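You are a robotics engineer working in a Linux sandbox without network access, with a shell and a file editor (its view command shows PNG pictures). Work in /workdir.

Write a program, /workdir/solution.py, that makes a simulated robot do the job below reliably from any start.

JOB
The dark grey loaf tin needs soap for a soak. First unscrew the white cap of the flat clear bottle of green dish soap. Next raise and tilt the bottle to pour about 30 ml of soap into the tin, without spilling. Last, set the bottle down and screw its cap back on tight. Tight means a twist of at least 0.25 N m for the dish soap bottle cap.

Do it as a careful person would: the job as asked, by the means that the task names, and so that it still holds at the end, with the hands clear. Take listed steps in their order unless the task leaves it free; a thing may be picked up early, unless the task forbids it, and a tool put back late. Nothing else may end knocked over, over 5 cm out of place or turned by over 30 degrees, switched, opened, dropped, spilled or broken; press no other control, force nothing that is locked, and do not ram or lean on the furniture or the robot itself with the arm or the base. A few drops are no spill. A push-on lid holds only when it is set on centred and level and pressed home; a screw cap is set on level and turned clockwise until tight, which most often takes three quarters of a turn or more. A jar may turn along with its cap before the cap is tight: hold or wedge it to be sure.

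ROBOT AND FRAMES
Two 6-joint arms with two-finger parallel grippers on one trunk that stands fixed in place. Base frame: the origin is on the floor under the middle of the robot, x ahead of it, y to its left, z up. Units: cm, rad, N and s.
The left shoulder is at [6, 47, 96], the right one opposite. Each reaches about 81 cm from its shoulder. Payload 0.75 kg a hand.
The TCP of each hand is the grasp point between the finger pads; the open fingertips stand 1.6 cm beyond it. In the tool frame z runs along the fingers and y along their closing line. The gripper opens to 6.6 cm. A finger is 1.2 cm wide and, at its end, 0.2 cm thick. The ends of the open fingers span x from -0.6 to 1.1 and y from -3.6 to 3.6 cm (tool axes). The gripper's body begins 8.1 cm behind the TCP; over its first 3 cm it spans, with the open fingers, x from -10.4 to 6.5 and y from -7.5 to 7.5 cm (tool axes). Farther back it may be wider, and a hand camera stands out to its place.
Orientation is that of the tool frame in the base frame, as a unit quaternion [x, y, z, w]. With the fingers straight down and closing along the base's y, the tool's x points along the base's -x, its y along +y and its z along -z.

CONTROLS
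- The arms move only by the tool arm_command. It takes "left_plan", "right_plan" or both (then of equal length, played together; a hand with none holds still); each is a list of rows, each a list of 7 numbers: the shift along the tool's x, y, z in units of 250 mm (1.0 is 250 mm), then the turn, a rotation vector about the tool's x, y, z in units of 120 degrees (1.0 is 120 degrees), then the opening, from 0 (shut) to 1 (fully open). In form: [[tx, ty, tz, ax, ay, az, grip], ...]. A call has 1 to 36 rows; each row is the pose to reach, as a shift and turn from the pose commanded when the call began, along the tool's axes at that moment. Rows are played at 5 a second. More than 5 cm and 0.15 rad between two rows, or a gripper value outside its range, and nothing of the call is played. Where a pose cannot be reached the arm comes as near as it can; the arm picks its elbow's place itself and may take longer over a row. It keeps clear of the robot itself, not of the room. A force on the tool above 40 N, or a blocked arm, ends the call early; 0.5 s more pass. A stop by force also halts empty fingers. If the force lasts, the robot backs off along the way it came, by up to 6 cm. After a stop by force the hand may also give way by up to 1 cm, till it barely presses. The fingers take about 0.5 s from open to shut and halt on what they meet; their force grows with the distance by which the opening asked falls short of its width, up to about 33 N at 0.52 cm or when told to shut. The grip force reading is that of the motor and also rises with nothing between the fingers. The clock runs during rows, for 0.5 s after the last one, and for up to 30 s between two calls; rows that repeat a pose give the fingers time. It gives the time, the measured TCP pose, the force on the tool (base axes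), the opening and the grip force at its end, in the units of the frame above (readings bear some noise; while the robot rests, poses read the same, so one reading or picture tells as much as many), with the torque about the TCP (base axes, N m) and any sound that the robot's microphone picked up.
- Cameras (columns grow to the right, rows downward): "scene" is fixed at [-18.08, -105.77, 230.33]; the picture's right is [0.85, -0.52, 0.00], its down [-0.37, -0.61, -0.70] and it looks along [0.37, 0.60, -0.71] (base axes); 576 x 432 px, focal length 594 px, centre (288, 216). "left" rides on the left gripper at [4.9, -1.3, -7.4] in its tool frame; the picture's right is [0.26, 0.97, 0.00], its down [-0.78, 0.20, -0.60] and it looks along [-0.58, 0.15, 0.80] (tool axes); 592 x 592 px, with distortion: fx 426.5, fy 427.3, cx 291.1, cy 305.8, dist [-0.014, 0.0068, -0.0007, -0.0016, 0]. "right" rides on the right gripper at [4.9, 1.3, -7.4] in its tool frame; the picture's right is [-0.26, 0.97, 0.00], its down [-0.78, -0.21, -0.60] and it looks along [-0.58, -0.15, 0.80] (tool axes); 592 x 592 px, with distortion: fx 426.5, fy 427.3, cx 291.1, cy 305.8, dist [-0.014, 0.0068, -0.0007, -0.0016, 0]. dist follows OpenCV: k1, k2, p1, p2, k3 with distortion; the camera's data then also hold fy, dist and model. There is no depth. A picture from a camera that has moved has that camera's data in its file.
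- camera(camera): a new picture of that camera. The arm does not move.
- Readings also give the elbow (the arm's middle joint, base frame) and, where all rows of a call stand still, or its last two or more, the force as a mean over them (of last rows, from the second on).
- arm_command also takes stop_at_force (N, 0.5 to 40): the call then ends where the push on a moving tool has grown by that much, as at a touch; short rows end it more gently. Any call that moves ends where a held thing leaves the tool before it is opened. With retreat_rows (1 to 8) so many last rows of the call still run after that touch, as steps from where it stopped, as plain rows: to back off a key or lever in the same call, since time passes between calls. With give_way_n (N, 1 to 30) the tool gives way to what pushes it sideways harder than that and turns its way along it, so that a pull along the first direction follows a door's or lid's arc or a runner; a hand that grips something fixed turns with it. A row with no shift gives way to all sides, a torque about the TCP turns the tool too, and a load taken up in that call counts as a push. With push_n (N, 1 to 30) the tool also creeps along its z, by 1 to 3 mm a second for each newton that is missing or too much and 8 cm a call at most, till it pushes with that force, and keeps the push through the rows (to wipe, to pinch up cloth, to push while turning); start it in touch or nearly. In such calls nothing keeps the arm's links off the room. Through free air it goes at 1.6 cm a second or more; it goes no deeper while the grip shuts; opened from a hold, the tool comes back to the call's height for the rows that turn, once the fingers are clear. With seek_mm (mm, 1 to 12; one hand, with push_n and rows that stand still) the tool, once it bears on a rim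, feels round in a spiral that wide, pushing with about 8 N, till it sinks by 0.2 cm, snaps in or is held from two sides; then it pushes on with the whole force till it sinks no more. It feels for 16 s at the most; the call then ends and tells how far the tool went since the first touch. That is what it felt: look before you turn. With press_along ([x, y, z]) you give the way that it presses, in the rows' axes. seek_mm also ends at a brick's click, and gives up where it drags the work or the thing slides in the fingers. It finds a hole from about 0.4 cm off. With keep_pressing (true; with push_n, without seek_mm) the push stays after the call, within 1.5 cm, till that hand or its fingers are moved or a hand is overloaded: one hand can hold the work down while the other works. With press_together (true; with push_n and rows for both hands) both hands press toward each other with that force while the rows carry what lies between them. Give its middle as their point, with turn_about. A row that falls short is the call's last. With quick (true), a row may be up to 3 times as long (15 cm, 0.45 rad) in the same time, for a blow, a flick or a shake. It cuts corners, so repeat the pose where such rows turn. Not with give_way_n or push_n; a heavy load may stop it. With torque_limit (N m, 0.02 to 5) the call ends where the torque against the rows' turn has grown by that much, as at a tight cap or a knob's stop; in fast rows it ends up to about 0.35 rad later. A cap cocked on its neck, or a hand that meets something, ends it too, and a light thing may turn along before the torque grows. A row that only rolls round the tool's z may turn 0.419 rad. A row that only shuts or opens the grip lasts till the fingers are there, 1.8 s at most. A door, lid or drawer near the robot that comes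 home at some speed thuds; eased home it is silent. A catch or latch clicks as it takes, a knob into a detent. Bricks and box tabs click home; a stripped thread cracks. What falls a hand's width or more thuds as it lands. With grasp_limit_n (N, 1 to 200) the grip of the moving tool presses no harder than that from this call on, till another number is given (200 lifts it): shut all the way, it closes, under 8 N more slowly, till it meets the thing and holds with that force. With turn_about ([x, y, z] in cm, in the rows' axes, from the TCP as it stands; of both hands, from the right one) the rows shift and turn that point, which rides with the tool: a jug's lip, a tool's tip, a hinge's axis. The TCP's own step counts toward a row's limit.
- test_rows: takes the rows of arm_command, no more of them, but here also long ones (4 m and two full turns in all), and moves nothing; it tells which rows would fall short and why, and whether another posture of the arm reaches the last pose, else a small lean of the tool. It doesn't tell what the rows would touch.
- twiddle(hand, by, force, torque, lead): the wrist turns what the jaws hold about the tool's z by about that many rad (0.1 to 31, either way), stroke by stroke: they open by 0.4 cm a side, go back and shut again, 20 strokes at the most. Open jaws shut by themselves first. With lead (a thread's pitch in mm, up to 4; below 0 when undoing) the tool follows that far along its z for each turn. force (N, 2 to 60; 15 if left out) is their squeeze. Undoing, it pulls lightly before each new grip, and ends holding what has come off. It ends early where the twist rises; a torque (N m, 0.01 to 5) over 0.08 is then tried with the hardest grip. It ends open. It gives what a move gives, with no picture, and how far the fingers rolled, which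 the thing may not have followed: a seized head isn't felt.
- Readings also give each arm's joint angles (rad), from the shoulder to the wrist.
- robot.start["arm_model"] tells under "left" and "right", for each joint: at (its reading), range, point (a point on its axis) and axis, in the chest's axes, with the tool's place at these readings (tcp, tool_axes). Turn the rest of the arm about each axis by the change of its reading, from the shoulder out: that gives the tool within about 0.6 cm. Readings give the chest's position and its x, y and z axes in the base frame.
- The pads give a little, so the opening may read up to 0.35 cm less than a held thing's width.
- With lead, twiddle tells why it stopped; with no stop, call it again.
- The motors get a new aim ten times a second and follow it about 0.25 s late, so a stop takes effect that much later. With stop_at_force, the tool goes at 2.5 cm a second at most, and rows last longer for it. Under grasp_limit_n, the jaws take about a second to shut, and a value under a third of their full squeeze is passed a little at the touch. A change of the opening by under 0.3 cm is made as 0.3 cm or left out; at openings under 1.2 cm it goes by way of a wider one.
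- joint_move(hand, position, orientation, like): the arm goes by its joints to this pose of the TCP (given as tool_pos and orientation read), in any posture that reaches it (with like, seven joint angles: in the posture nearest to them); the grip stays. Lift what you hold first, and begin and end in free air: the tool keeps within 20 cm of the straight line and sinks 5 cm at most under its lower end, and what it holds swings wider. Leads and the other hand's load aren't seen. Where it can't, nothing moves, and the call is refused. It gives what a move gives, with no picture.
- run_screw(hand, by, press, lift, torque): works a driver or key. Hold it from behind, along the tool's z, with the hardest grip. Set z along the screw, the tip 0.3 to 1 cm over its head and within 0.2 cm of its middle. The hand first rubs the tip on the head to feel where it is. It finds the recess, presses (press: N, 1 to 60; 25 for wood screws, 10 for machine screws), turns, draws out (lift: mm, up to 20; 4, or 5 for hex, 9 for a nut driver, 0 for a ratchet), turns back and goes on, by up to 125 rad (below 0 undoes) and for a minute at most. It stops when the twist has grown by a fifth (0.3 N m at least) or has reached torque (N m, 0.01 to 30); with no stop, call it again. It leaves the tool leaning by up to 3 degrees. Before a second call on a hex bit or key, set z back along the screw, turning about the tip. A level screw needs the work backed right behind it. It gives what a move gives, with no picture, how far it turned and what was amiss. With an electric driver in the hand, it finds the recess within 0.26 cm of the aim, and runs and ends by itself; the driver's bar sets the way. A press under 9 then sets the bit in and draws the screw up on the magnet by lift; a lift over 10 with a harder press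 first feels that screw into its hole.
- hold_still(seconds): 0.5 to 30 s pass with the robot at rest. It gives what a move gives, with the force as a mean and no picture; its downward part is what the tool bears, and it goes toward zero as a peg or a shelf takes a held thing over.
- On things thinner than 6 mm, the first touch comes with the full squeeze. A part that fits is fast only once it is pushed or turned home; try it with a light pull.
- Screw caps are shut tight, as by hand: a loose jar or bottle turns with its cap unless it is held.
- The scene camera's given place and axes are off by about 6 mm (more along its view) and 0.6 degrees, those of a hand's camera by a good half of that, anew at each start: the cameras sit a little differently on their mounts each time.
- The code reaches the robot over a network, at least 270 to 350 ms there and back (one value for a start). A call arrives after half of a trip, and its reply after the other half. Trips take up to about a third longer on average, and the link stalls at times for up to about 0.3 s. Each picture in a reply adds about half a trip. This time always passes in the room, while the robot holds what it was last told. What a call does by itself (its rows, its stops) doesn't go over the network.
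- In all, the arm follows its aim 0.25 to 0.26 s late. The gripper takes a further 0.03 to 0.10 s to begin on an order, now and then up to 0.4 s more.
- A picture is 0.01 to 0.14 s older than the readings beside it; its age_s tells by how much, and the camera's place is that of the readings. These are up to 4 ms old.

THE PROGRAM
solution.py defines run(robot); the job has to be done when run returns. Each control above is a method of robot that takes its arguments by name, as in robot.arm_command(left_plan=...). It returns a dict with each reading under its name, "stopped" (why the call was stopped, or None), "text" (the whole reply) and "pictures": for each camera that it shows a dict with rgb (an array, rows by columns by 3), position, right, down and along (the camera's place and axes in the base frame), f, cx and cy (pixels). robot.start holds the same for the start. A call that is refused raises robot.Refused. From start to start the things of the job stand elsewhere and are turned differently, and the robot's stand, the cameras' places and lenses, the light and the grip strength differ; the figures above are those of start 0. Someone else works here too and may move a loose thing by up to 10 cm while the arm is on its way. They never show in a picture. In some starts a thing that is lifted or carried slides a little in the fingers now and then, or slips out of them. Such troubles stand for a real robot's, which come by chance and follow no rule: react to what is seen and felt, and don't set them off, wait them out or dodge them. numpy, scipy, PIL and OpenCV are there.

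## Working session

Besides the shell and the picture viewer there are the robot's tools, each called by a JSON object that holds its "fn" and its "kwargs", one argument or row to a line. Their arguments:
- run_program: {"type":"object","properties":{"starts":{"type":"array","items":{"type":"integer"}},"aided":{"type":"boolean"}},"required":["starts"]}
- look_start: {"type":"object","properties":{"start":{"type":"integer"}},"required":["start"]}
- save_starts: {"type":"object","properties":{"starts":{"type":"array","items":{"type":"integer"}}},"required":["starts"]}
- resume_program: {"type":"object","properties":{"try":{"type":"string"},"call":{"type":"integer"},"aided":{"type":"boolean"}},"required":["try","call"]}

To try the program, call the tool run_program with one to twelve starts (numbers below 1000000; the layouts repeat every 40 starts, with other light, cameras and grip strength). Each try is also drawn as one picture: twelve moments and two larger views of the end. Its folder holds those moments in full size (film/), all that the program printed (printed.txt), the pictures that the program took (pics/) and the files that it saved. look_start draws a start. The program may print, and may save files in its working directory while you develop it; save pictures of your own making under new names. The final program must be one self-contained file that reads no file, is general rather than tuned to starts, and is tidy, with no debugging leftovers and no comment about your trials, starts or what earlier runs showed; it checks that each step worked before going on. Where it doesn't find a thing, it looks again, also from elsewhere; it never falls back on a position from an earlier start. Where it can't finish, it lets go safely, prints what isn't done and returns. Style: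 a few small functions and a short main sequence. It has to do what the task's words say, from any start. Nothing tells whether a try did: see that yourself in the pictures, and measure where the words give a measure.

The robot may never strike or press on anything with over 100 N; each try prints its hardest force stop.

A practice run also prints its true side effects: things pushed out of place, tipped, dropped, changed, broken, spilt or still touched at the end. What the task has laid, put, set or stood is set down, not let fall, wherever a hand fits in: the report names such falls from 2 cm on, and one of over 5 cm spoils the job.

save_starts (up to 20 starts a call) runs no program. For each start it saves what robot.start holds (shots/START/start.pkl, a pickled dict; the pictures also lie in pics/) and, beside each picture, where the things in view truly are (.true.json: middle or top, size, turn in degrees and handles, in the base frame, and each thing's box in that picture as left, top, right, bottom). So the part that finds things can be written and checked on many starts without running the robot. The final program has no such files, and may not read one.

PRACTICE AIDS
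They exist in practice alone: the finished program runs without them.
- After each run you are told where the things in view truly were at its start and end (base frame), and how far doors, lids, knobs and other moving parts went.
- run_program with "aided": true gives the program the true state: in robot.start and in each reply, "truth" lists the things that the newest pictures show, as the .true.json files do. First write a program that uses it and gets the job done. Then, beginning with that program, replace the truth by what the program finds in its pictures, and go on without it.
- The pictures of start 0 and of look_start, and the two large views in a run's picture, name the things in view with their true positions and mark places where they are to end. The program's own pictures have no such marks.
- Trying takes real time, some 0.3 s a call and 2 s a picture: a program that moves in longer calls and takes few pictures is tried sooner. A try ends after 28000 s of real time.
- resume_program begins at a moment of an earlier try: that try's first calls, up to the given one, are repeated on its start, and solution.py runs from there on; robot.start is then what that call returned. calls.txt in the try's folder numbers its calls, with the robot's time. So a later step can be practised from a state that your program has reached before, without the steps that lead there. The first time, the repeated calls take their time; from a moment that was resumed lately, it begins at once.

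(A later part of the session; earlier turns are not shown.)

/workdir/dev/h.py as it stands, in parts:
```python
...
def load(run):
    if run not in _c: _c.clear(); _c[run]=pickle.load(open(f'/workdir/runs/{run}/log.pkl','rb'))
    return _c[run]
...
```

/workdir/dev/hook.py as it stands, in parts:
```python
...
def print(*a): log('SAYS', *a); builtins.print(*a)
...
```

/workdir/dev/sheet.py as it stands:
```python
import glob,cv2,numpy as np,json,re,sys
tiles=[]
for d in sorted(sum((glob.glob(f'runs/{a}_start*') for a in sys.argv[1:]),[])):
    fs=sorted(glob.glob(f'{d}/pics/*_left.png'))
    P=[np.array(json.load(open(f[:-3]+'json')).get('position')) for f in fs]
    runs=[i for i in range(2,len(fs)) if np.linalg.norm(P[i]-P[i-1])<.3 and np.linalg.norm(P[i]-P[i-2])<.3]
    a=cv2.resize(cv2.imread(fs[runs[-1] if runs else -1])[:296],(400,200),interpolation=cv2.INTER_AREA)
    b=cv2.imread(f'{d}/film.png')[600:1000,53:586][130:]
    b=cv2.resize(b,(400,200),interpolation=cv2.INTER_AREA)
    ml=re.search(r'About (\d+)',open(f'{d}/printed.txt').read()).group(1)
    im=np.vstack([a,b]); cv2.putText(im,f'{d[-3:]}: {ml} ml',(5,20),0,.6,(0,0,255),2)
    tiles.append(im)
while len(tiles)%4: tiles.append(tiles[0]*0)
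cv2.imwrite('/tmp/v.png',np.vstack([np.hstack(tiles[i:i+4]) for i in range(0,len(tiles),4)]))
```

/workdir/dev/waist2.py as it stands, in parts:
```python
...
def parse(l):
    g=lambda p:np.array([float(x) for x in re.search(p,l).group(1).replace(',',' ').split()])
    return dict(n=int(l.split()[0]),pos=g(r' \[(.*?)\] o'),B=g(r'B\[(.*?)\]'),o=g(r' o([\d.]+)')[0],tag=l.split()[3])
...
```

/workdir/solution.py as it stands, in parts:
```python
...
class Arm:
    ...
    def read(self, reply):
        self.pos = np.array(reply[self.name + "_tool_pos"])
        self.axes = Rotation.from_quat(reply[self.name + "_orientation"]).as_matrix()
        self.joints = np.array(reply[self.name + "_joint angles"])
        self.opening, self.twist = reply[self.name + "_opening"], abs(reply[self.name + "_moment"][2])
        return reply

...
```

{"fn": "run_program", "kwargs": {
  "starts": [232,233,234,235,236,237,238,239]
}}

```text
start 232: the program ran to its end; ended at 474 s after 220 calls; force stops 0; side effects: none; picture: runs/067_start232/film.png
truly, at the start (base frame, cm): dish soap bottle middle [56.4, -8.0, 100.7], turned -39.0 degrees; loaf tin middle [53.4, 24.5, 93.5], turned 9.0 degrees; porridge bowl middle [60.5, 43.5, 93.4], turned -90.0 degrees; dish brush middle [32.0, 80.0, 92.0], turned -90.0 degrees; used fork middle [60.0, 56.0, 91.1], turned -6.0 degrees; greasy spoon middle [60.0, 61.0, 90.9], turned 3.0 degrees; mug of coffee middle [59.0, 71.5, 94.7], turned -120.0 degrees
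truly, at the end (base frame, cm): dish soap bottle middle [30.1, 17.4, 100.7], turned 64.0 degrees; loaf tin middle [53.4, 24.5, 93.5], turned 9.0 degrees; dish soap bottle cap middle [30.1, 17.4, 110.8], turned 117.0 degrees; top drawer middle [47.5, 18.4, 77.4], slid to 0.0 (shut 0.0, open 42.0); dish brush middle [32.0, 80.0, 92.0], turned -90.0 degrees; porridge bowl middle [60.5, 43.5, 93.4], turned -90.0 degrees
truly, parts that move: tap lever turns from 0 (shut) to 26 (open) degrees: 0 at the start, 0 to 0 on the way, 0 at the end; tap temperature collar turns from 0 (shut) to 88 (open) degrees: -0 at the start, -0 to -0 on the way, -0 at the end; top drawer slides from 0 (shut) to 420 (open) mm: 0 at the start, 0 to 0 on the way, 0 at the end
About 30 ml of 30 ml are in the tin; the cap is tight.

start 233: the program ran to its end; ended at 558 s after 251 calls; force stops 0; side effects: none; picture: runs/067_start233/film.png
truly, at the start (base frame, cm): dish soap bottle middle [55.7, -6.0, 100.7], turned -117.0 degrees; loaf tin middle [55.3, 19.1, 93.5], turned 87.0 degrees; porridge bowl middle [60.5, 43.5, 93.4], turned -90.0 degrees; dish brush middle [32.0, 80.0, 92.0], turned -90.0 degrees; used fork middle [60.0, 56.0, 91.1], turned -6.0 degrees; greasy spoon middle [60.0, 61.0, 90.9], turned 3.0 degrees; mug of coffee middle [59.0, 71.5, 94.7], turned -120.0 degrees
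truly, at the end (base frame, cm): dish soap bottle middle [33.4, 19.9, 100.7], turned -113.0 degrees; loaf tin middle [55.3, 19.1, 93.5], turned 87.0 degrees; dish soap bottle cap middle [33.4, 19.9, 110.8], turned -55.0 degrees; porridge bowl middle [60.5, 43.5, 93.4], turned -90.0 degrees
truly, parts that move: tap spout turns from 0 (shut) to -70 (open) degrees: 0 at the start, 0 to 0 on the way, 0 at the end; tap lever turns from 0 (shut) to 26 (open) degrees: 0 at the start, 0 to 0 on the way, 0 at the end; tap temperature collar turns from 0 (shut) to 88 (open) degrees: -0 at the start, -0 to -0 on the way, -0 at the end; spray bottle trigger turns from 0 (shut) to 20 (open) degrees: -0 at the start, -0 to -0 on the way, -0 at the end; top drawer slides from 0 (shut) to 420 (open) mm: 0 at the start, 0 to 0 on the way, 0 at the end; second drawer slides from 0 (shut) to 420 (open) mm: 0 at the start, 0 to 0 on the way, 0 at the end
Beginning again: the bottle slid in the right hand
About 31 ml of 30 ml are in the tin; the cap is tight.

start 234: the program ran to its end; ended at 406 s after 191 calls; force stops 0; side effects: none; picture: runs/067_start234/film.png
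truly, at the start (base frame, cm): dish soap bottle middle [54.9, -0.8, 100.7], turned 46.0 degrees; loaf tin middle [52.8, 24.6, 93.5], turned -164.0 degrees; porridge bowl middle [60.5, 43.5, 93.4], turned -90.0 degrees; dish brush middle [32.0, 80.0, 92.0], turned -90.0 degrees; used fork middle [60.0, 56.0, 91.1], turned -6.0 degrees; greasy spoon middle [60.0, 61.0, 90.9], turned 3.0 degrees; mug of coffee middle [59.0, 71.5, 94.7], turned -120.0 degrees
truly, at the end (base frame, cm): dish soap bottle middle [33.5, 18.9, 100.7], turned 63.0 degrees; loaf tin middle [52.8, 24.6, 93.5], turned -164.0 degrees; dish soap bottle cap middle [33.5, 18.9, 110.8], turned 115.0 degrees; top drawer middle [47.5, 18.4, 77.4], slid to 0.0 (shut 0.0, open 42.0); dish brush middle [32.0, 80.0, 92.0], turned -90.0 degrees; porridge bowl middle [60.5, 43.5, 93.4], turned -90.0 degrees
truly, parts that move: top drawer slides from 0 (shut) to 420 (open) mm: 0 at the start, 0 to 0 on the way, 0 at the end; spray bottle trigger turns from 0 (shut) to 20 (open) degrees: -0 at the start, -0 to -0 on the way, -0 at the end; second drawer slides from 0 (shut) to 420 (open) mm: 0 at the start, 0 to 0 on the way, 0 at the end
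About 28 ml of 30 ml are in the tin; the cap is tight.

start 235: the program ran to its end; ended at 469 s after 218 calls; force stops 0; side effects: none; picture: runs/067_start235/film.png
truly, at the start (base frame, cm): dish soap bottle middle [56.1, -10.4, 100.7], turned -106.0 degrees; loaf tin middle [55.0, 18.5, 93.5], turned 95.0 degrees; porridge bowl middle [60.5, 43.5, 93.4], turned -90.0 degrees; dish brush middle [32.0, 80.0, 92.0], turned -90.0 degrees; used fork middle [60.0, 56.0, 91.1], turned -6.0 degrees; greasy spoon middle [60.0, 61.0, 90.9], turned 3.0 degrees; mug of coffee middle [59.0, 71.5, 94.7], turned -120.0 degrees
truly, at the end (base frame, cm): dish soap bottle middle [30.8, 21.5, 100.7], turned -111.0 degrees; loaf tin middle [55.0, 18.5, 93.5], turned 95.0 degrees; dish soap bottle cap middle [30.8, 21.5, 110.8], turned -55.0 degrees; top drawer middle [47.5, 18.4, 77.4], slid to 0.0 (shut 0.0, open 42.0); porridge bowl middle [60.5, 43.5, 93.4], turned -90.0 degrees
truly, parts that move: tap lever turns from 0 (shut) to 26 (open) degrees: 0 at the start, 0 to 0 on the way, 0 at the end; tap spout turns from 0 (shut) to -70 (open) degrees: 0 at the start, 0 to 0 on the way, 0 at the end; tap temperature collar turns from 0 (shut) to 88 (open) degrees: -0 at the start, -0 to -0 on the way, -0 at the end; top drawer slides from 0 (shut) to 420 (open) mm: 0 at the start, 0 to 0 on the way, 0 at the end; spray bottle trigger turns from 0 (shut) to 20 (open) degrees: -0 at the start, -0 to -0 on the way, -0 at the end
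About 30 ml of 30 ml are in the tin; the cap is tight.

start 236: the program ran to its end; ended at 490 s after 230 calls; force stops 0; side effects: none; picture: runs/067_start236/film.png
truly, at the start (base frame, cm): dish soap bottle middle [66.7, -22.2, 100.7], turned -91.0 degrees; loaf tin middle [57.0, 17.0, 93.5], turned 0.0 degrees; dish brush middle [32.0, 70.0, 92.0], turned -90.0 degrees; mug of coffee middle [59.0, 61.5, 94.7], turned -120.0 degrees; porridge bowl middle [60.5, 33.5, 93.4], turned -90.0 degrees; used fork middle [60.0, 46.0, 91.1], turned -6.0 degrees; greasy spoon middle [60.0, 51.0, 90.9], turned 3.0 degrees; dish soap bottle cap middle [66.7, -22.2, 110.8], turned -91.0 degrees
truly, at the end (base frame, cm): dish soap bottle middle [33.9, 18.2, 100.7], turned -117.0 degrees; loaf tin middle [57.0, 17.0, 93.5], turned 0.0 degrees; dish soap bottle cap middle [33.9, 18.2, 110.8], turned -61.0 degrees; top drawer middle [47.5, 8.4, 77.4], slid to 0.0 (shut 0.0, open 42.0); dish brush middle [32.0, 70.0, 92.0], turned -90.0 degrees; porridge bowl middle [60.5, 33.5, 93.4], turned -90.0 degrees; used mug middle [71.0, -3.5, 94.7], turned -140.0 degrees
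truly, parts that move: tap spout turns from 0 (shut) to -70 (open) degrees: 0 at the start, 0 to 0 on the way, 0 at the end; tap lever turns from 0 (shut) to 26 (open) degrees: 0 at the start, 0 to 0 on the way, 0 at the end; tap temperature collar turns from 0 (shut) to 88 (open) degrees: -0 at the start, -0 to -0 on the way, -0 at the end; spray bottle trigger turns from 0 (shut) to 20 (open) degrees: -0 at the start, -0 to -0 on the way, -0 at the end; top drawer slides from 0 (shut) to 420 (open) mm: 0 at the start, 0 to 0 on the way, 0 at the end; second drawer slides from 0 (shut) to 420 (open) mm: 0 at the start, 0 to 0 on the way, 0 at the end; kettle lid turns from 0 (shut) to 82 (open) degrees: -0 at the start, -0 to -0 on the way, -0 at the end; kettle switch turns from 0 (shut) to 14 (open) degrees: 0 at the start, 0 to 0 on the way, 0 at the end
About 30 ml of 30 ml are in the tin; the cap is tight.

start 237: the program ran to its end; ended at 554 s after 256 calls; force stops 0; side effects: none; picture: runs/067_start237/film.png
truly, at the start (base frame, cm): dish soap bottle middle [57.9, -1.5, 100.7], turned -76.0 degrees; loaf tin middle [52.0, 23.3, 93.5], turned 169.0 degrees; porridge bowl middle [60.5, 43.5, 93.4], turned -90.0 degrees; dish brush middle [32.0, 80.0, 92.0], turned -90.0 degrees; used fork middle [60.0, 56.0, 91.1], turned -6.0 degrees; greasy spoon middle [60.0, 61.0, 90.9], turned 3.0 degrees; mug of coffee middle [59.0, 71.5, 94.7], turned -120.0 degrees
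truly, at the end (base frame, cm): dish soap bottle middle [33.4, 20.1, 100.7], turned -105.0 degrees; loaf tin middle [51.2, 22.4, 93.5], turned 177.0 degrees; dish soap bottle cap middle [33.4, 20.1, 110.8], turned -52.0 degrees; top drawer middle [47.5, 18.4, 77.4], slid to 0.0 (shut 0.0, open 42.0); dish brush middle [32.0, 80.0, 92.0], turned -90.0 degrees; porridge bowl middle [60.5, 43.5, 93.4], turned -90.0 degrees
truly, parts that move: top drawer slides from 0 (shut) to 420 (open) mm: 0 at the start, 0 to 0 on the way, 0 at the end; kettle switch turns from 0 (shut) to 14 (open) degrees: 0 at the start, 0 to 0 on the way, 0 at the end; second drawer slides from 0 (shut) to 420 (open) mm: 0 at the start, 0 to 0 on the way, 0 at the end; spray bottle trigger turns from 0 (shut) to 20 (open) degrees: -0 at the start, -0 to -0 on the way, -0 at the end
About 28 ml of 30 ml are in the tin; the cap is tight.

start 238: the program ran to its end; ended at 471 s after 217 calls; force stops 0; side effects: none; picture: runs/067_start238/film.png
truly, at the start (base frame, cm): dish soap bottle middle [54.2, 3.9, 100.7], turned 88.0 degrees; loaf tin middle [51.3, 24.8, 93.5], turned 71.0 degrees; dish soap bottle cap middle [54.2, 3.9, 110.8], turned 89.0 degrees
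truly, at the end (base frame, cm): dish soap bottle middle [33.6, 18.3, 100.7], turned 66.0 degrees; loaf tin middle [51.3, 24.8, 93.5], turned 71.0 degrees; dish soap bottle cap middle [33.6, 18.3, 110.8], turned 128.0 degrees; top drawer middle [47.5, 23.4, 77.4], slid to 0.0 (shut 0.0, open 42.0)
truly, parts that move: tap spout turns from 0 (shut) to -70 (open) degrees: 0 at the start, 0 to 0 on the way, 0 at the end; top drawer slides from 0 (shut) to 420 (open) mm: 0 at the start, 0 to 0 on the way, 0 at the end; spray bottle trigger turns from 0 (shut) to 20 (open) degrees: -0 at the start, -0 to -0 on the way, -0 at the end
About 29 ml of 30 ml are in the tin; the cap is tight.

start 239: the program ran to its end; ended at 475 s after 222 calls; force stops 0; side effects: none; picture: runs/067_start239/film.png
truly, at the start (base frame, cm): dish soap bottle middle [56.1, -20.4, 100.7], turned 165.0 degrees; loaf tin middle [52.0, -0.6, 93.5], turned 89.0 degrees; dish brush middle [32.0, 60.0, 92.0], turned -90.0 degrees; dish soap bottle cap middle [56.1, -20.4, 110.8], turned 165.0 degrees; mug of coffee middle [59.0, 51.5, 94.7], turned -120.0 degrees; greasy spoon middle [60.0, 41.0, 90.9], turned 3.0 degrees; used fork middle [60.0, 36.0, 91.1], turned -6.0 degrees; porridge bowl middle [60.5, 23.5, 93.4], turned -90.0 degrees
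truly, at the end (base frame, cm): dish soap bottle middle [35.4, 18.5, 100.7], turned -115.0 degrees; loaf tin middle [52.1, -0.5, 93.5], turned 89.0 degrees; dish soap bottle cap middle [35.4, 18.5, 110.8], turned -52.0 degrees; porridge bowl middle [60.5, 23.5, 93.4], turned -90.0 degrees
truly, parts that move: spray bottle trigger turns from 0 (shut) to 20 (open) degrees: -0 at the start, -0 to -0 on the way, -0 at the end; kettle switch turns from 0 (shut) to 14 (open) degrees: 0 at the start, 0 to 0 on the way, 0 at the end; top drawer slides from 0 (shut) to 420 (open) mm: 0 at the start, 0 to 0 on the way, 0 at the end; kettle lid turns from 0 (shut) to 82 (open) degrees: -0 at the start, -0 to -0 on the way, -0 at the end; dial turns from 0 (shut) to 355 (open) degrees: 0 at the start, 0 to 0 on the way, 0 at the end
About 29 ml of 30 ml are in the tin; the cap is tight.
```

```bash
cd /workdir && python dev/sheet.py 066 067 && cmp solution.py runs/067_start239/solution.py && echo "final file = tried file"; cat runs/06[3567]_start2*/printed.txt | sort | uniq -c; grep -l "slid" runs/06[3567]_start2*/printed.txt | wc -l; grep -n "#" solution.py | grep -v -- "-----" | cut -c1-130 | wc -l; grep -n -i "truth\|open(\|pickle\|sleep\|import" solution.py
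```

```text
final file = tried file
      2 About 26 ml of 30 ml are in the tin; the cap is tight.
      5 About 27 ml of 30 ml are in the tin; the cap is tight.
      8 About 28 ml of 30 ml are in the tin; the cap is tight.
     12 About 29 ml of 30 ml are in the tin; the cap is tight.
      8 About 30 ml of 30 ml are in the tin; the cap is tight.
      3 About 31 ml of 30 ml are in the tin; the cap is tight.
      2 About 32 ml of 30 ml are in the tin; the cap is tight.
      8 Beginning again: the bottle slid in the right hand
7
29
6:from contextlib import suppress
8:import cv2
9:import numpy as np
10:from scipy import ndimage, optimize
11:from scipy.spatial.transform import Rotation
```

View /tmp/v.png

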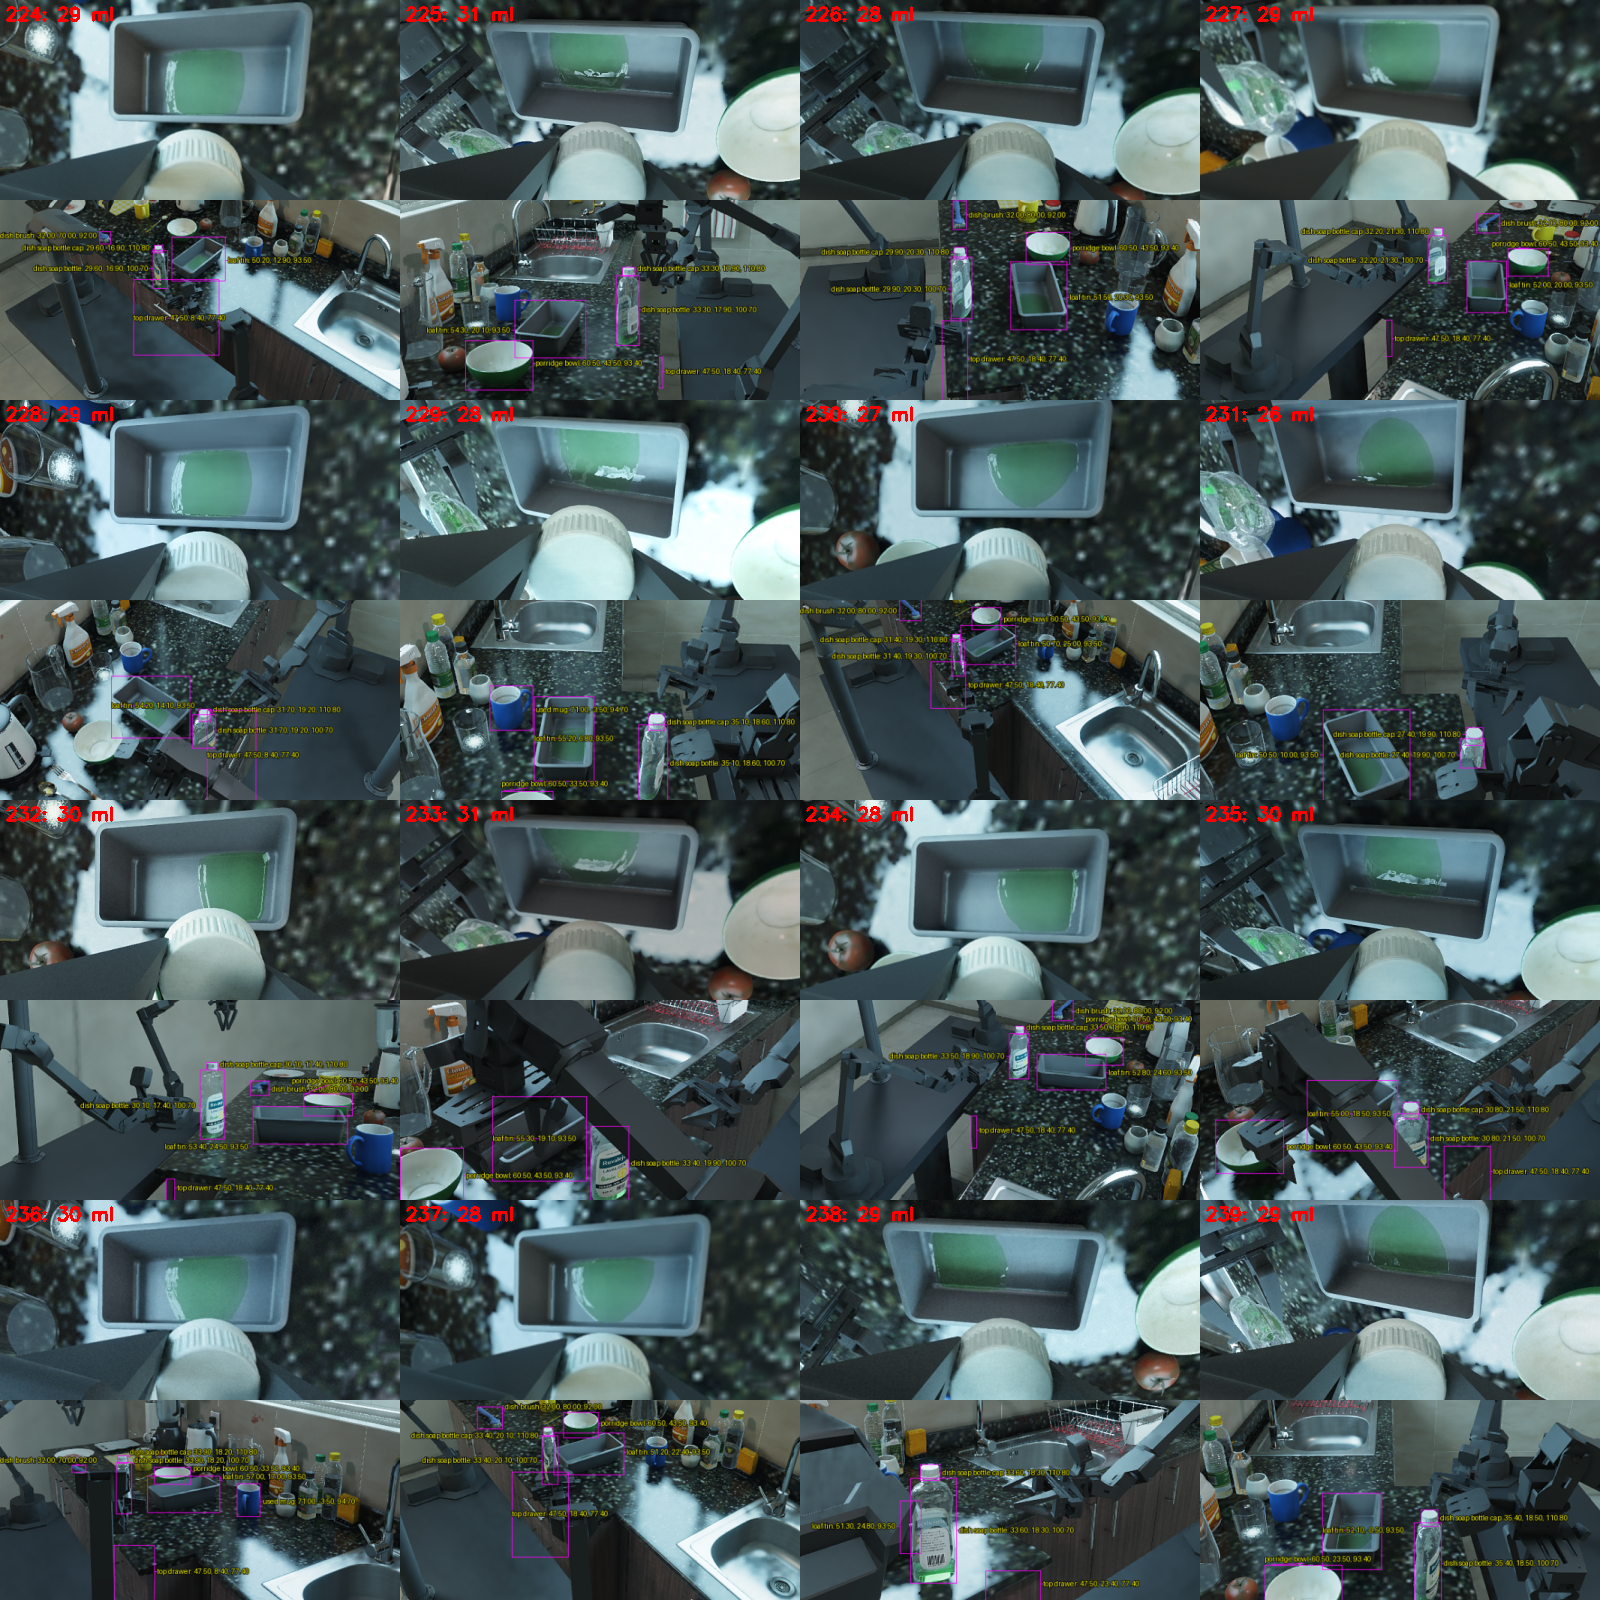

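```bash
cd /workdir && python - <<'E'
import ast,collections
t=ast.parse(open('solution.py').read())
loads=collections.Counter(n.id if isinstance(n,ast.Name) else n.attr for n in ast.walk(t) if isinstance(n,(ast.Name,ast.Attribute)) and isinstance(n.ctx,ast.Load))
names=set()
for n in ast.walk(t):
    if isinstance(n,(ast.FunctionDef,ast.ClassDef)): names.add(n.name)
    elif isinstance(n,ast.alias): names.add(n.asname or n.name)
    elif isinstance(n,ast.Name) and isinstance(n.ctx,ast.Store): names.add(n.id)
    elif isinstance(n,ast.Attribute) and isinstance(n.ctx,ast.Store): names.add(n.attr)
print('never read:',sorted(n for n in names if not loads[n]))
for f in ast.walk(t):
    if isinstance(f,ast.FunctionDef):
        st={n.id for n in ast.walk(f) if isinstance(n,ast.Name) and isinstance(n.ctx,ast.Store)}|{a.arg for a in f.args.args}
        ld={n.id for n in ast.walk(f) if isinstance(n,ast.Name) and isinstance(n.ctx,ast.Load)}
        if st-ld-{'_','self'}: print(f.name, st-ld-{'_','self'})
E
sed -i 's/^from scipy import ndimage, optimize$/from scipy import ndimage/' src/a_head.py && sh build.sh && diff solution.py solution_v10.py
```

```text
never read: ['_', '__init__', 'optimize']
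10c10
< from scipy import ndimage
---
> from scipy import ndimage, optimize
```

{"fn": "run_program", "kwargs": {
  "starts": [240,256,257,270,271,277,286,295,306,319]
}}

```text
start 240: the program ran to its end; ended at 583 s after 273 calls; force stops 0; side effects: none; picture: runs/068_start240/film.png
truly, at the start (base frame, cm): dish soap bottle middle [58.4, -13.4, 100.7], turned 140.0 degrees; loaf tin middle [57.4, 20.9, 93.5], turned 9.0 degrees; dish brush middle [37.0, 75.0, 92.0], turned -90.0 degrees; porridge bowl middle [65.5, 38.5, 93.4], turned -90.0 degrees; dish soap bottle cap middle [58.4, -13.4, 110.8], turned 140.0 degrees
truly, at the end (base frame, cm): dish soap bottle middle [36.0, 21.6, 100.7], turned -114.0 degrees; loaf tin middle [57.4, 20.9, 93.5], turned 9.0 degrees; dish soap bottle cap middle [36.0, 21.6, 110.8], turned -71.0 degrees
truly, parts that move: tap lever turns from 0 (shut) to 26 (open) degrees: 0 at the start, 0 to 0 on the way, 0 at the end; tap temperature collar turns from 0 (shut) to 88 (open) degrees: -0 at the start, -0 to -0 on the way, -0 at the end; tap spout turns from 0 (shut) to -70 (open) degrees: 0 at the start, 0 to 0 on the way, 0 at the end; top drawer slides from 0 (shut) to 420 (open) mm: 0 at the start, 0 to 0 on the way, 0 at the end
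Beginning again: the bottle slid in the right hand
About 29 ml of 30 ml are in the tin; the cap is tight.

start 256: the program ran to its end; ended at 531 s after 252 calls; force stops 0; side effects: none; picture: runs/068_start256/film.png
truly, at the start (base frame, cm): dish soap bottle middle [69.1, -11.8, 100.7], turned -27.0 degrees; loaf tin middle [62.3, 14.7, 93.5], turned 73.0 degrees; dish brush middle [42.0, 80.0, 92.0], turned -90.0 degrees
truly, at the end (base frame, cm): dish soap bottle middle [39.4, 17.9, 100.7], turned 59.0 degrees; loaf tin middle [62.3, 14.7, 93.5], turned 73.0 degrees; dish soap bottle cap middle [39.4, 17.9, 110.8], turned 111.0 degrees; top drawer middle [57.5, 18.4, 77.4], slid to 0.0 (shut 0.0, open 42.0); dish brush middle [42.0, 80.0, 92.0], turned -90.0 degrees
truly, parts that move: tap spout turns from 0 (shut) to -70 (open) degrees: 0 at the start, 0 to 0 on the way, 0 at the end; tap lever turns from 0 (shut) to 26 (open) degrees: 0 at the start, 0 to 0 on the way, 0 at the end; tap temperature collar turns from 0 (shut) to 88 (open) degrees: -0 at the start, -0 to -0 on the way, -0 at the end; top drawer slides from 0 (shut) to 420 (open) mm: 0 at the start, 0 to 0 on the way, 0 at the end; spray bottle trigger turns from 0 (shut) to 20 (open) degrees: -0 at the start, -0 to -0 on the way, -0 at the end; second drawer slides from 0 (shut) to 420 (open) mm: 0 at the start, 0 to 0 on the way, 0 at the end
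About 28 ml of 30 ml are in the tin; the cap is tight.

start 257: the program ran to its end; ended at 659 s after 208 calls; force stops 0; side effects: dish soap tipped; loaf tin was pushed out of place; dish soap/cap was dropped, not set down; dish soap was dropped, not set down; picture: runs/068_start257/film.png
truly, at the start (base frame, cm): dish soap bottle middle [55.1, -4.9, 100.7], turned -15.0 degrees; loaf tin middle [67.1, 22.0, 93.5], turned -3.0 degrees; dish brush middle [42.0, 80.0, 92.0], turned -90.0 degrees
truly, at the end (base frame, cm): dish soap bottle middle [27.1, 36.1, 2.2], turned -11.0 degrees; loaf tin middle [62.2, 16.3, 93.5], turned -1.0 degrees; dish brush middle [42.0, 80.0, 92.0], turned -90.0 degrees
truly, parts that move: top drawer slides from 0 (shut) to 420 (open) mm: 0 at the start, 0 to 0 on the way, 0 at the end; kettle switch turns from 0 (shut) to 14 (open) degrees: 0 at the start, 0 to 0 on the way, 0 at the end; second drawer slides from 0 (shut) to 420 (open) mm: 0 at the start, 0 to 0 on the way, 0 at the end
Beginning again: the bottle slid in the right hand
Beginning again: the right hand lost what it held
Beginning again: the right hand lost what it held
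Beginning again: what the right hand holds found no footing
The job is not finished: the bottle is not to be seen
About 0 ml of 30 ml are in the tin; the cap is tight.

start 270: the program ran to its end; ended at 505 s after 235 calls; force stops 0; side effects: none; picture: runs/068_start270/film.png
truly, at the start (base frame, cm): dish soap bottle middle [63.2, -6.4, 100.7], turned -43.0 degrees; loaf tin middle [52.2, 26.8, 93.5], turned -175.0 degrees; porridge bowl middle [60.5, 43.5, 93.4], turned -90.0 degrees; dish brush middle [32.0, 80.0, 92.0], turned -90.0 degrees; used fork middle [60.0, 56.0, 91.1], turned -6.0 degrees; greasy spoon middle [60.0, 61.0, 90.9], turned 3.0 degrees; mug of coffee middle [59.0, 71.5, 94.7], turned -120.0 degrees
truly, at the end (base frame, cm): dish soap bottle middle [31.6, 17.6, 100.7], turned 67.0 degrees; loaf tin middle [51.0, 25.7, 93.5], turned -173.0 degrees; dish soap bottle cap middle [31.6, 17.6, 110.8], turned 118.0 degrees; top drawer middle [47.5, 18.4, 77.4], slid to 0.0 (shut 0.0, open 42.0); dish brush middle [32.0, 80.0, 92.0], turned -90.0 degrees; porridge bowl middle [60.5, 43.5, 93.4], turned -90.0 degrees
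truly, parts that move: top drawer slides from 0 (shut) to 420 (open) mm: 0 at the start, 0 to 0 on the way, 0 at the end; kettle switch turns from 0 (shut) to 14 (open) degrees: 0 at the start, 0 to 0 on the way, 0 at the end; second drawer slides from 0 (shut) to 420 (open) mm: 0 at the start, 0 to 0 on the way, 0 at the end; tap spout turns from 0 (shut) to -70 (open) degrees: 0 at the start, 0 to 0 on the way, 0 at the end; tap lever turns from 0 (shut) to 26 (open) degrees: 0 at the start, 0 to 0 on the way, 0 at the end; tap temperature collar turns from 0 (shut) to 88 (open) degrees: -0 at the start, -0 to -0 on the way, -0 at the end; spray bottle trigger turns from 0 (shut) to 20 (open) degrees: -0 at the start, -0 to -0 on the way, -0 at the end
About 30 ml of 30 ml are in the tin; the cap is tight.

start 271: the program ran to its end; ended at 481 s after 225 calls; force stops 0; side effects: none; picture: runs/068_start271/film.png
truly, at the start (base frame, cm): dish soap bottle middle [56.3, -23.2, 100.7], turned -172.0 degrees; loaf tin middle [50.5, 10.0, 93.5], turned 115.0 degrees; dish brush middle [32.0, 70.0, 92.0], turned -90.0 degrees; dish soap bottle cap middle [56.3, -23.2, 110.8], turned -172.0 degrees; mug of coffee middle [59.0, 61.5, 94.7], turned -120.0 degrees; porridge bowl middle [60.5, 33.5, 93.4], turned -90.0 degrees; used fork middle [60.0, 46.0, 91.1], turned -6.0 degrees; greasy spoon middle [60.0, 51.0, 90.9], turned 3.0 degrees
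truly, at the end (base frame, cm): dish soap bottle middle [29.0, 22.8, 100.7], turned -110.0 degrees; loaf tin middle [50.5, 10.0, 93.5], turned 115.0 degrees; dish soap bottle cap middle [29.0, 22.8, 110.8], turned -58.0 degrees; top drawer middle [47.5, 8.4, 77.4], slid to 0.0 (shut 0.0, open 42.0); mug of coffee middle [59.0, 61.5, 94.7], turned -120.0 degrees
truly, parts that move: tap spout turns from 0 (shut) to -70 (open) degrees: 0 at the start, 0 to 0 on the way, 0 at the end; tap lever turns from 0 (shut) to 26 (open) degrees: 0 at the start, 0 to 0 on the way, 0 at the end; tap temperature collar turns from 0 (shut) to 88 (open) degrees: -0 at the start, -0 to -0 on the way, -0 at the end; top drawer slides from 0 (shut) to 420 (open) mm: 0 at the start, 0 to 0 on the way, 0 at the end; kettle switch turns from 0 (shut) to 14 (open) degrees: 0 at the start, 0 to 0 on the way, 0 at the end; kettle lid turns from 0 (shut) to 82 (open) degrees: -0 at the start, -0 to -0 on the way, -0 at the end; spray bottle trigger turns from 0 (shut) to 20 (open) degrees: -0 at the start, -0 to -0 on the way, -0 at the end
About 30 ml of 30 ml are in the tin; the cap is tight.

start 277: the program ran to its end; ended at 515 s after 239 calls; force stops 0; side effects: none; picture: runs/068_start277/film.png
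truly, at the start (base frame, cm): dish soap bottle middle [57.9, -1.5, 100.7], turned -76.0 degrees; loaf tin middle [52.0, 23.3, 93.5], turned 169.0 degrees; porridge bowl middle [60.5, 43.5, 93.4], turned -90.0 degrees; dish brush middle [32.0, 80.0, 92.0], turned -90.0 degrees; used fork middle [60.0, 56.0, 91.1], turned -6.0 degrees; greasy spoon middle [60.0, 61.0, 90.9], turned 3.0 degrees; mug of coffee middle [59.0, 71.5, 94.7], turned -120.0 degrees
truly, at the end (base frame, cm): dish soap bottle middle [34.2, 21.9, 100.7], turned -111.0 degrees; loaf tin middle [50.9, 22.1, 93.5], turned 174.0 degrees; dish soap bottle cap middle [34.2, 21.9, 110.8], turned -60.0 degrees; top drawer middle [47.5, 18.4, 77.4], slid to 0.0 (shut 0.0, open 42.0); dish brush middle [32.0, 80.0, 92.0], turned -90.0 degrees; porridge bowl middle [60.5, 43.5, 93.4], turned -90.0 degrees
truly, parts that move: top drawer slides from 0 (shut) to 420 (open) mm: 0 at the start, 0 to 0 on the way, 0 at the end; kettle switch turns from 0 (shut) to 14 (open) degrees: 0 at the start, 0 to 0 on the way, 0 at the end; second drawer slides from 0 (shut) to 420 (open) mm: 0 at the start, 0 to 0 on the way, 0 at the end; spray bottle trigger turns from 0 (shut) to 20 (open) degrees: -0 at the start, -0 to -0 on the way, -0 at the end
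About 27 ml of 30 ml are in the tin; the cap is tight.

start 286: the program ran to its end; ended at 489 s after 223 calls; force stops 0; side effects: none; picture: runs/068_start286/film.png
truly, at the start (base frame, cm): dish soap bottle middle [62.4, -10.0, 100.7], turned 102.0 degrees; loaf tin middle [53.7, 11.9, 93.5], turned 79.0 degrees; porridge bowl middle [60.5, 43.5, 93.4], turned -90.0 degrees; dish brush middle [32.0, 80.0, 92.0], turned -90.0 degrees; used fork middle [60.0, 56.0, 91.1], turned -6.0 degrees; greasy spoon middle [60.0, 61.0, 90.9], turned 3.0 degrees; mug of coffee middle [59.0, 71.5, 94.7], turned -120.0 degrees
truly, at the end (base frame, cm): dish soap bottle middle [33.5, 19.6, 100.7], turned 67.0 degrees; loaf tin middle [53.7, 11.9, 93.5], turned 79.0 degrees; dish soap bottle cap middle [33.5, 19.6, 110.8], turned 111.0 degrees; top drawer middle [47.5, 18.4, 77.4], slid to 0.0 (shut 0.0, open 42.0); dish brush middle [32.0, 80.0, 92.0], turned -90.0 degrees; porridge bowl middle [60.5, 43.5, 93.4], turned -90.0 degrees
truly, parts that move: tap spout turns from 0 (shut) to -70 (open) degrees: 0 at the start, 0 to 0 on the way, 0 at the end; tap lever turns from 0 (shut) to 26 (open) degrees: 0 at the start, 0 to 0 on the way, 0 at the end; tap temperature collar turns from 0 (shut) to 88 (open) degrees: -0 at the start, -0 to -0 on the way, -0 at the end; top drawer slides from 0 (shut) to 420 (open) mm: 0 at the start, 0 to 0 on the way, 0 at the end; second drawer slides from 0 (shut) to 420 (open) mm: 0 at the start, 0 to 0 on the way, 0 at the end; spray bottle trigger turns from 0 (shut) to 20 (open) degrees: -0 at the start, -0 to -0 on the way, -0 at the end
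About 29 ml of 30 ml are in the tin; the cap is tight.

start 295: the program ran to its end; ended at 510 s after 237 calls; force stops 0; side effects: none; picture: runs/068_start295/film.png
truly, at the start (base frame, cm): dish soap bottle middle [60.2, -24.0, 100.7], turned 162.0 degrees; loaf tin middle [53.3, 14.9, 93.5], turned -177.0 degrees; dish brush middle [32.0, 70.0, 92.0], turned -90.0 degrees; mug of coffee middle [59.0, 61.5, 94.7], turned -120.0 degrees; porridge bowl middle [60.5, 33.5, 93.4], turned -90.0 degrees; used fork middle [60.0, 46.0, 91.1], turned -6.0 degrees; greasy spoon middle [60.0, 51.0, 90.9], turned 3.0 degrees
truly, at the end (base frame, cm): dish soap bottle middle [33.9, 18.1, 100.7], turned -114.0 degrees; loaf tin middle [53.3, 14.9, 93.5], turned -177.0 degrees; dish soap bottle cap middle [33.9, 18.1, 110.8], turned -59.0 degrees; top drawer middle [47.5, 8.4, 77.4], slid to 0.0 (shut 0.0, open 42.0); dish brush middle [32.0, 70.0, 92.0], turned -90.0 degrees; used mug middle [71.0, -3.5, 94.7], turned -140.0 degrees
truly, parts that move: tap spout turns from 0 (shut) to -70 (open) degrees: 0 at the start, 0 to 0 on the way, 0 at the end; tap lever turns from 0 (shut) to 26 (open) degrees: 0 at the start, 0 to 0 on the way, 0 at the end; tap temperature collar turns from 0 (shut) to 88 (open) degrees: -0 at the start, -0 to -0 on the way, -0 at the end; top drawer slides from 0 (shut) to 420 (open) mm: 0 at the start, 0 to 0 on the way, 0 at the end; kettle switch turns from 0 (shut) to 14 (open) degrees: 0 at the start, 0 to 0 on the way, 0 at the end; kettle lid turns from 0 (shut) to 82 (open) degrees: -0 at the start, -0 to -0 on the way, -0 at the end; spray bottle trigger turns from 0 (shut) to 20 (open) degrees: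 -0 at the start, -0 to -0 on the way, -0 at the end; second drawer slides from 0 (shut) to 420 (open) mm: 0 at the start, 0 to 0 on the way, 0 at the end
About 28 ml of 30 ml are in the tin; the cap is tight.

start 306: the program ran to its end; ended at 489 s after 222 calls; force stops 0; side effects: none; picture: runs/068_start306/film.png
truly, at the start (base frame, cm): dish soap bottle middle [47.7, -5.6, 100.7], turned 177.0 degrees; loaf tin middle [51.5, 20.3, 93.5], turned -94.0 degrees; porridge bowl middle [60.5, 43.5, 93.4], turned -90.0 degrees; dish brush middle [32.0, 80.0, 92.0], turned -90.0 degrees; used fork middle [60.0, 56.0, 91.1], turned -6.0 degrees; greasy spoon middle [60.0, 61.0, 90.9], turned 3.0 degrees; mug of coffee middle [59.0, 71.5, 94.7], turned -120.0 degrees
truly, at the end (base frame, cm): dish soap bottle middle [30.8, 19.4, 100.7], turned -108.0 degrees; loaf tin middle [51.5, 20.3, 93.5], turned -94.0 degrees; dish soap bottle cap middle [30.8, 19.4, 110.8], turned -58.0 degrees; top drawer middle [47.5, 18.4, 77.4], slid to 0.0 (shut 0.0, open 42.0); dish brush middle [32.0, 80.0, 92.0], turned -90.0 degrees; porridge bowl middle [60.5, 43.5, 93.4], turned -90.0 degrees
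truly, parts that move: top drawer slides from 0 (shut) to 420 (open) mm: 0 at the start, 0 to 0 on the way, 0 at the end; second drawer slides from 0 (shut) to 420 (open) mm: 0 at the start, 0 to 0 on the way, 0 at the end; spray bottle trigger turns from 0 (shut) to 20 (open) degrees: -0 at the start, -0 to -0 on the way, -0 at the end
About 28 ml of 30 ml are in the tin; the cap is tight.

start 319: the program ran to its end; ended at 490 s after 231 calls; force stops 0; side effects: none; picture: runs/068_start319/film.png
truly, at the start (base frame, cm): dish soap bottle middle [56.1, -20.4, 100.7], turned 165.0 degrees; loaf tin middle [52.0, -0.6, 93.5], turned 89.0 degrees; dish brush middle [32.0, 60.0, 92.0], turned -90.0 degrees; dish soap bottle cap middle [56.1, -20.4, 110.8], turned 165.0 degrees; mug of coffee middle [59.0, 51.5, 94.7], turned -120.0 degrees; greasy spoon middle [60.0, 41.0, 90.9], turned 3.0 degrees; used fork middle [60.0, 36.0, 91.1], turned -6.0 degrees; porridge bowl middle [60.5, 23.5, 93.4], turned -90.0 degrees
truly, at the end (base frame, cm): dish soap bottle middle [34.7, 17.9, 100.7], turned -108.0 degrees; loaf tin middle [52.0, -0.6, 93.5], turned 89.0 degrees; dish soap bottle cap middle [34.7, 17.9, 110.8], turned -53.0 degrees; top drawer middle [47.5, -1.6, 77.4], slid to 0.0 (shut 0.0, open 42.0); porridge bowl middle [60.5, 23.5, 93.4], turned -90.0 degrees
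truly, parts that move: top drawer slides from 0 (shut) to 420 (open) mm: 0 at the start, 0 to 0 on the way, 0 at the end; spray bottle trigger turns from 0 (shut) to 20 (open) degrees: -0 at the start, -0 to -0 on the way, -0 at the end; kettle switch turns from 0 (shut) to 14 (open) degrees: 0 at the start, 0 to 0 on the way, 0 at the end; kettle lid turns from 0 (shut) to 82 (open) degrees: -0 at the start, -0 to -0 on the way, -0 at the end; dial turns from 0 (shut) to 355 (open) degrees: 0 at the start, 0 to 0 on the way, 0 at the end
About 26 ml of 30 ml are in the tin; the cap is tight.
```

```bash
cd /workdir && cp solution.py solution_v11.py && ls runs/068_start257/film | tr '\n' ' '; echo; python - <<'E'
import glob,json,numpy as np
for f in sorted(glob.glob('runs/068_start257/pics/*.json')):
    d=json.load(open(f))
    if 'position' in d: print(f.split('/')[-1][:-5], np.round(d['position'],1).tolist(), end='; ')
E
echo; grep camera runs/068_start257/calls.txt | awk '{printf "%s@%d ", $1, $2}'
```

```text
00_0s.png 01_30s.png 02_53s.png 03_97s.png 04_122s.png 05_147s.png 06_218s.png 07_276s.png 08_351s.png 09_454s.png 10_547s.png 11_659s.png 
000_left [25.2, 45.7, 123.2]; 000_right [25.2, -45.8, 123.3]; 000_scene [-1.6, -62.6, 164.7]; 004_left [36.4, 28.5, 142.4]; 015_left [54.0, 29.2, 102.8]; 030_left [35.7, 28.7, 142.6]; 034_right [35.1, -25.6, 144.4]; 037_right [39.6, -18.9, 123.5]; 040_right [45.3, -16.2, 120.2]; 049_left [36.0, 28.6, 142.3]; 050_right [49.2, -11.0, 107.0]; 054_right [48.8, -11.0, 107.8]; 056_right [45.9, -9.0, 107.8]; 058_right [42.8, -6.7, 108.2]; 061_right [39.7, -4.8, 107.7]; 064_right [36.8, -2.4, 107.9]; 066_right [34.2, -0.2, 107.9]; 069_right [33.7, 3.6, 108.0]; 071_right [33.3, 7.6, 107.8]; 089_right [34.3, -25.8, 145.1]; 092_right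 [39.2, -33.9, 144.6]; 095_right [29.1, -19.0, 142.7]; 099_right [27.4, -3.8, 123.4]; 102_right [32.4, 1.3, 120.4]; 116_left [36.9, 28.9, 141.9]; 117_right [33.4, 7.6, 107.1]; 120_right [33.3, 7.5, 108.6]; 133_right [35.2, -26.9, 144.4]; 136_right [38.3, -33.8, 145.0]; 139_right [29.2, -20.0, 143.8]; 143_right [26.7, -4.2, 122.9]; 146_right [32.1, 1.6, 120.7]; 157_left [36.5, 29.0, 142.4]; 158_right [33.2, 7.4, 106.7]; 161_right [33.5, 7.4, 108.1]; 163_right [33.0, 8.8, 107.7]; 176_right [35.4, -26.7, 144.2]; 178_right [38.4, -33.7, 145.1]; 181_right [29.7, -19.6, 142.5]; 183_right [29.5, -0.8, 123.2]; 186_right [35.5, 4.6, 120.2]; 199_left [36.5, 29.0, 142.1]; 200_right [36.8, 10.4, 107.0]; 206_right [37.0, 10.3, 107.9]; 208_right [32.9, 11.4, 107.9]; 210_right [29.4, 11.9, 108.3]; 212_right [25.6, 12.9, 108.1]; 214_right [27.3, 13.3, 108.0]; 235_right [35.2, -26.9, 144.7]; 238_right [39.0, -33.6, 144.7]; 240_right [29.6, -19.7, 143.3]; 243_right [22.4, -15.9, 141.3]; 245_right [35.7, -24.4, 145.1]; 
3@10 11@30 23@56 26@67 28@77 30@84 37@104 38@106 41@109 43@111 45@113 47@116 50@119 52@122 54@124 56@127 70@160 72@181 74@203 77@219 80@227 92@261 93@263 96@266 107@296 109@313 111@333 115@345 117@351 127@382 128@383 131@386 133@388 144@419 146@433 148@454 150@466 153@475 165@509 166@510 171@516 173@519 175@521 177@523 179@525 199@568 201@586 203@605 205@622 207@641 
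```

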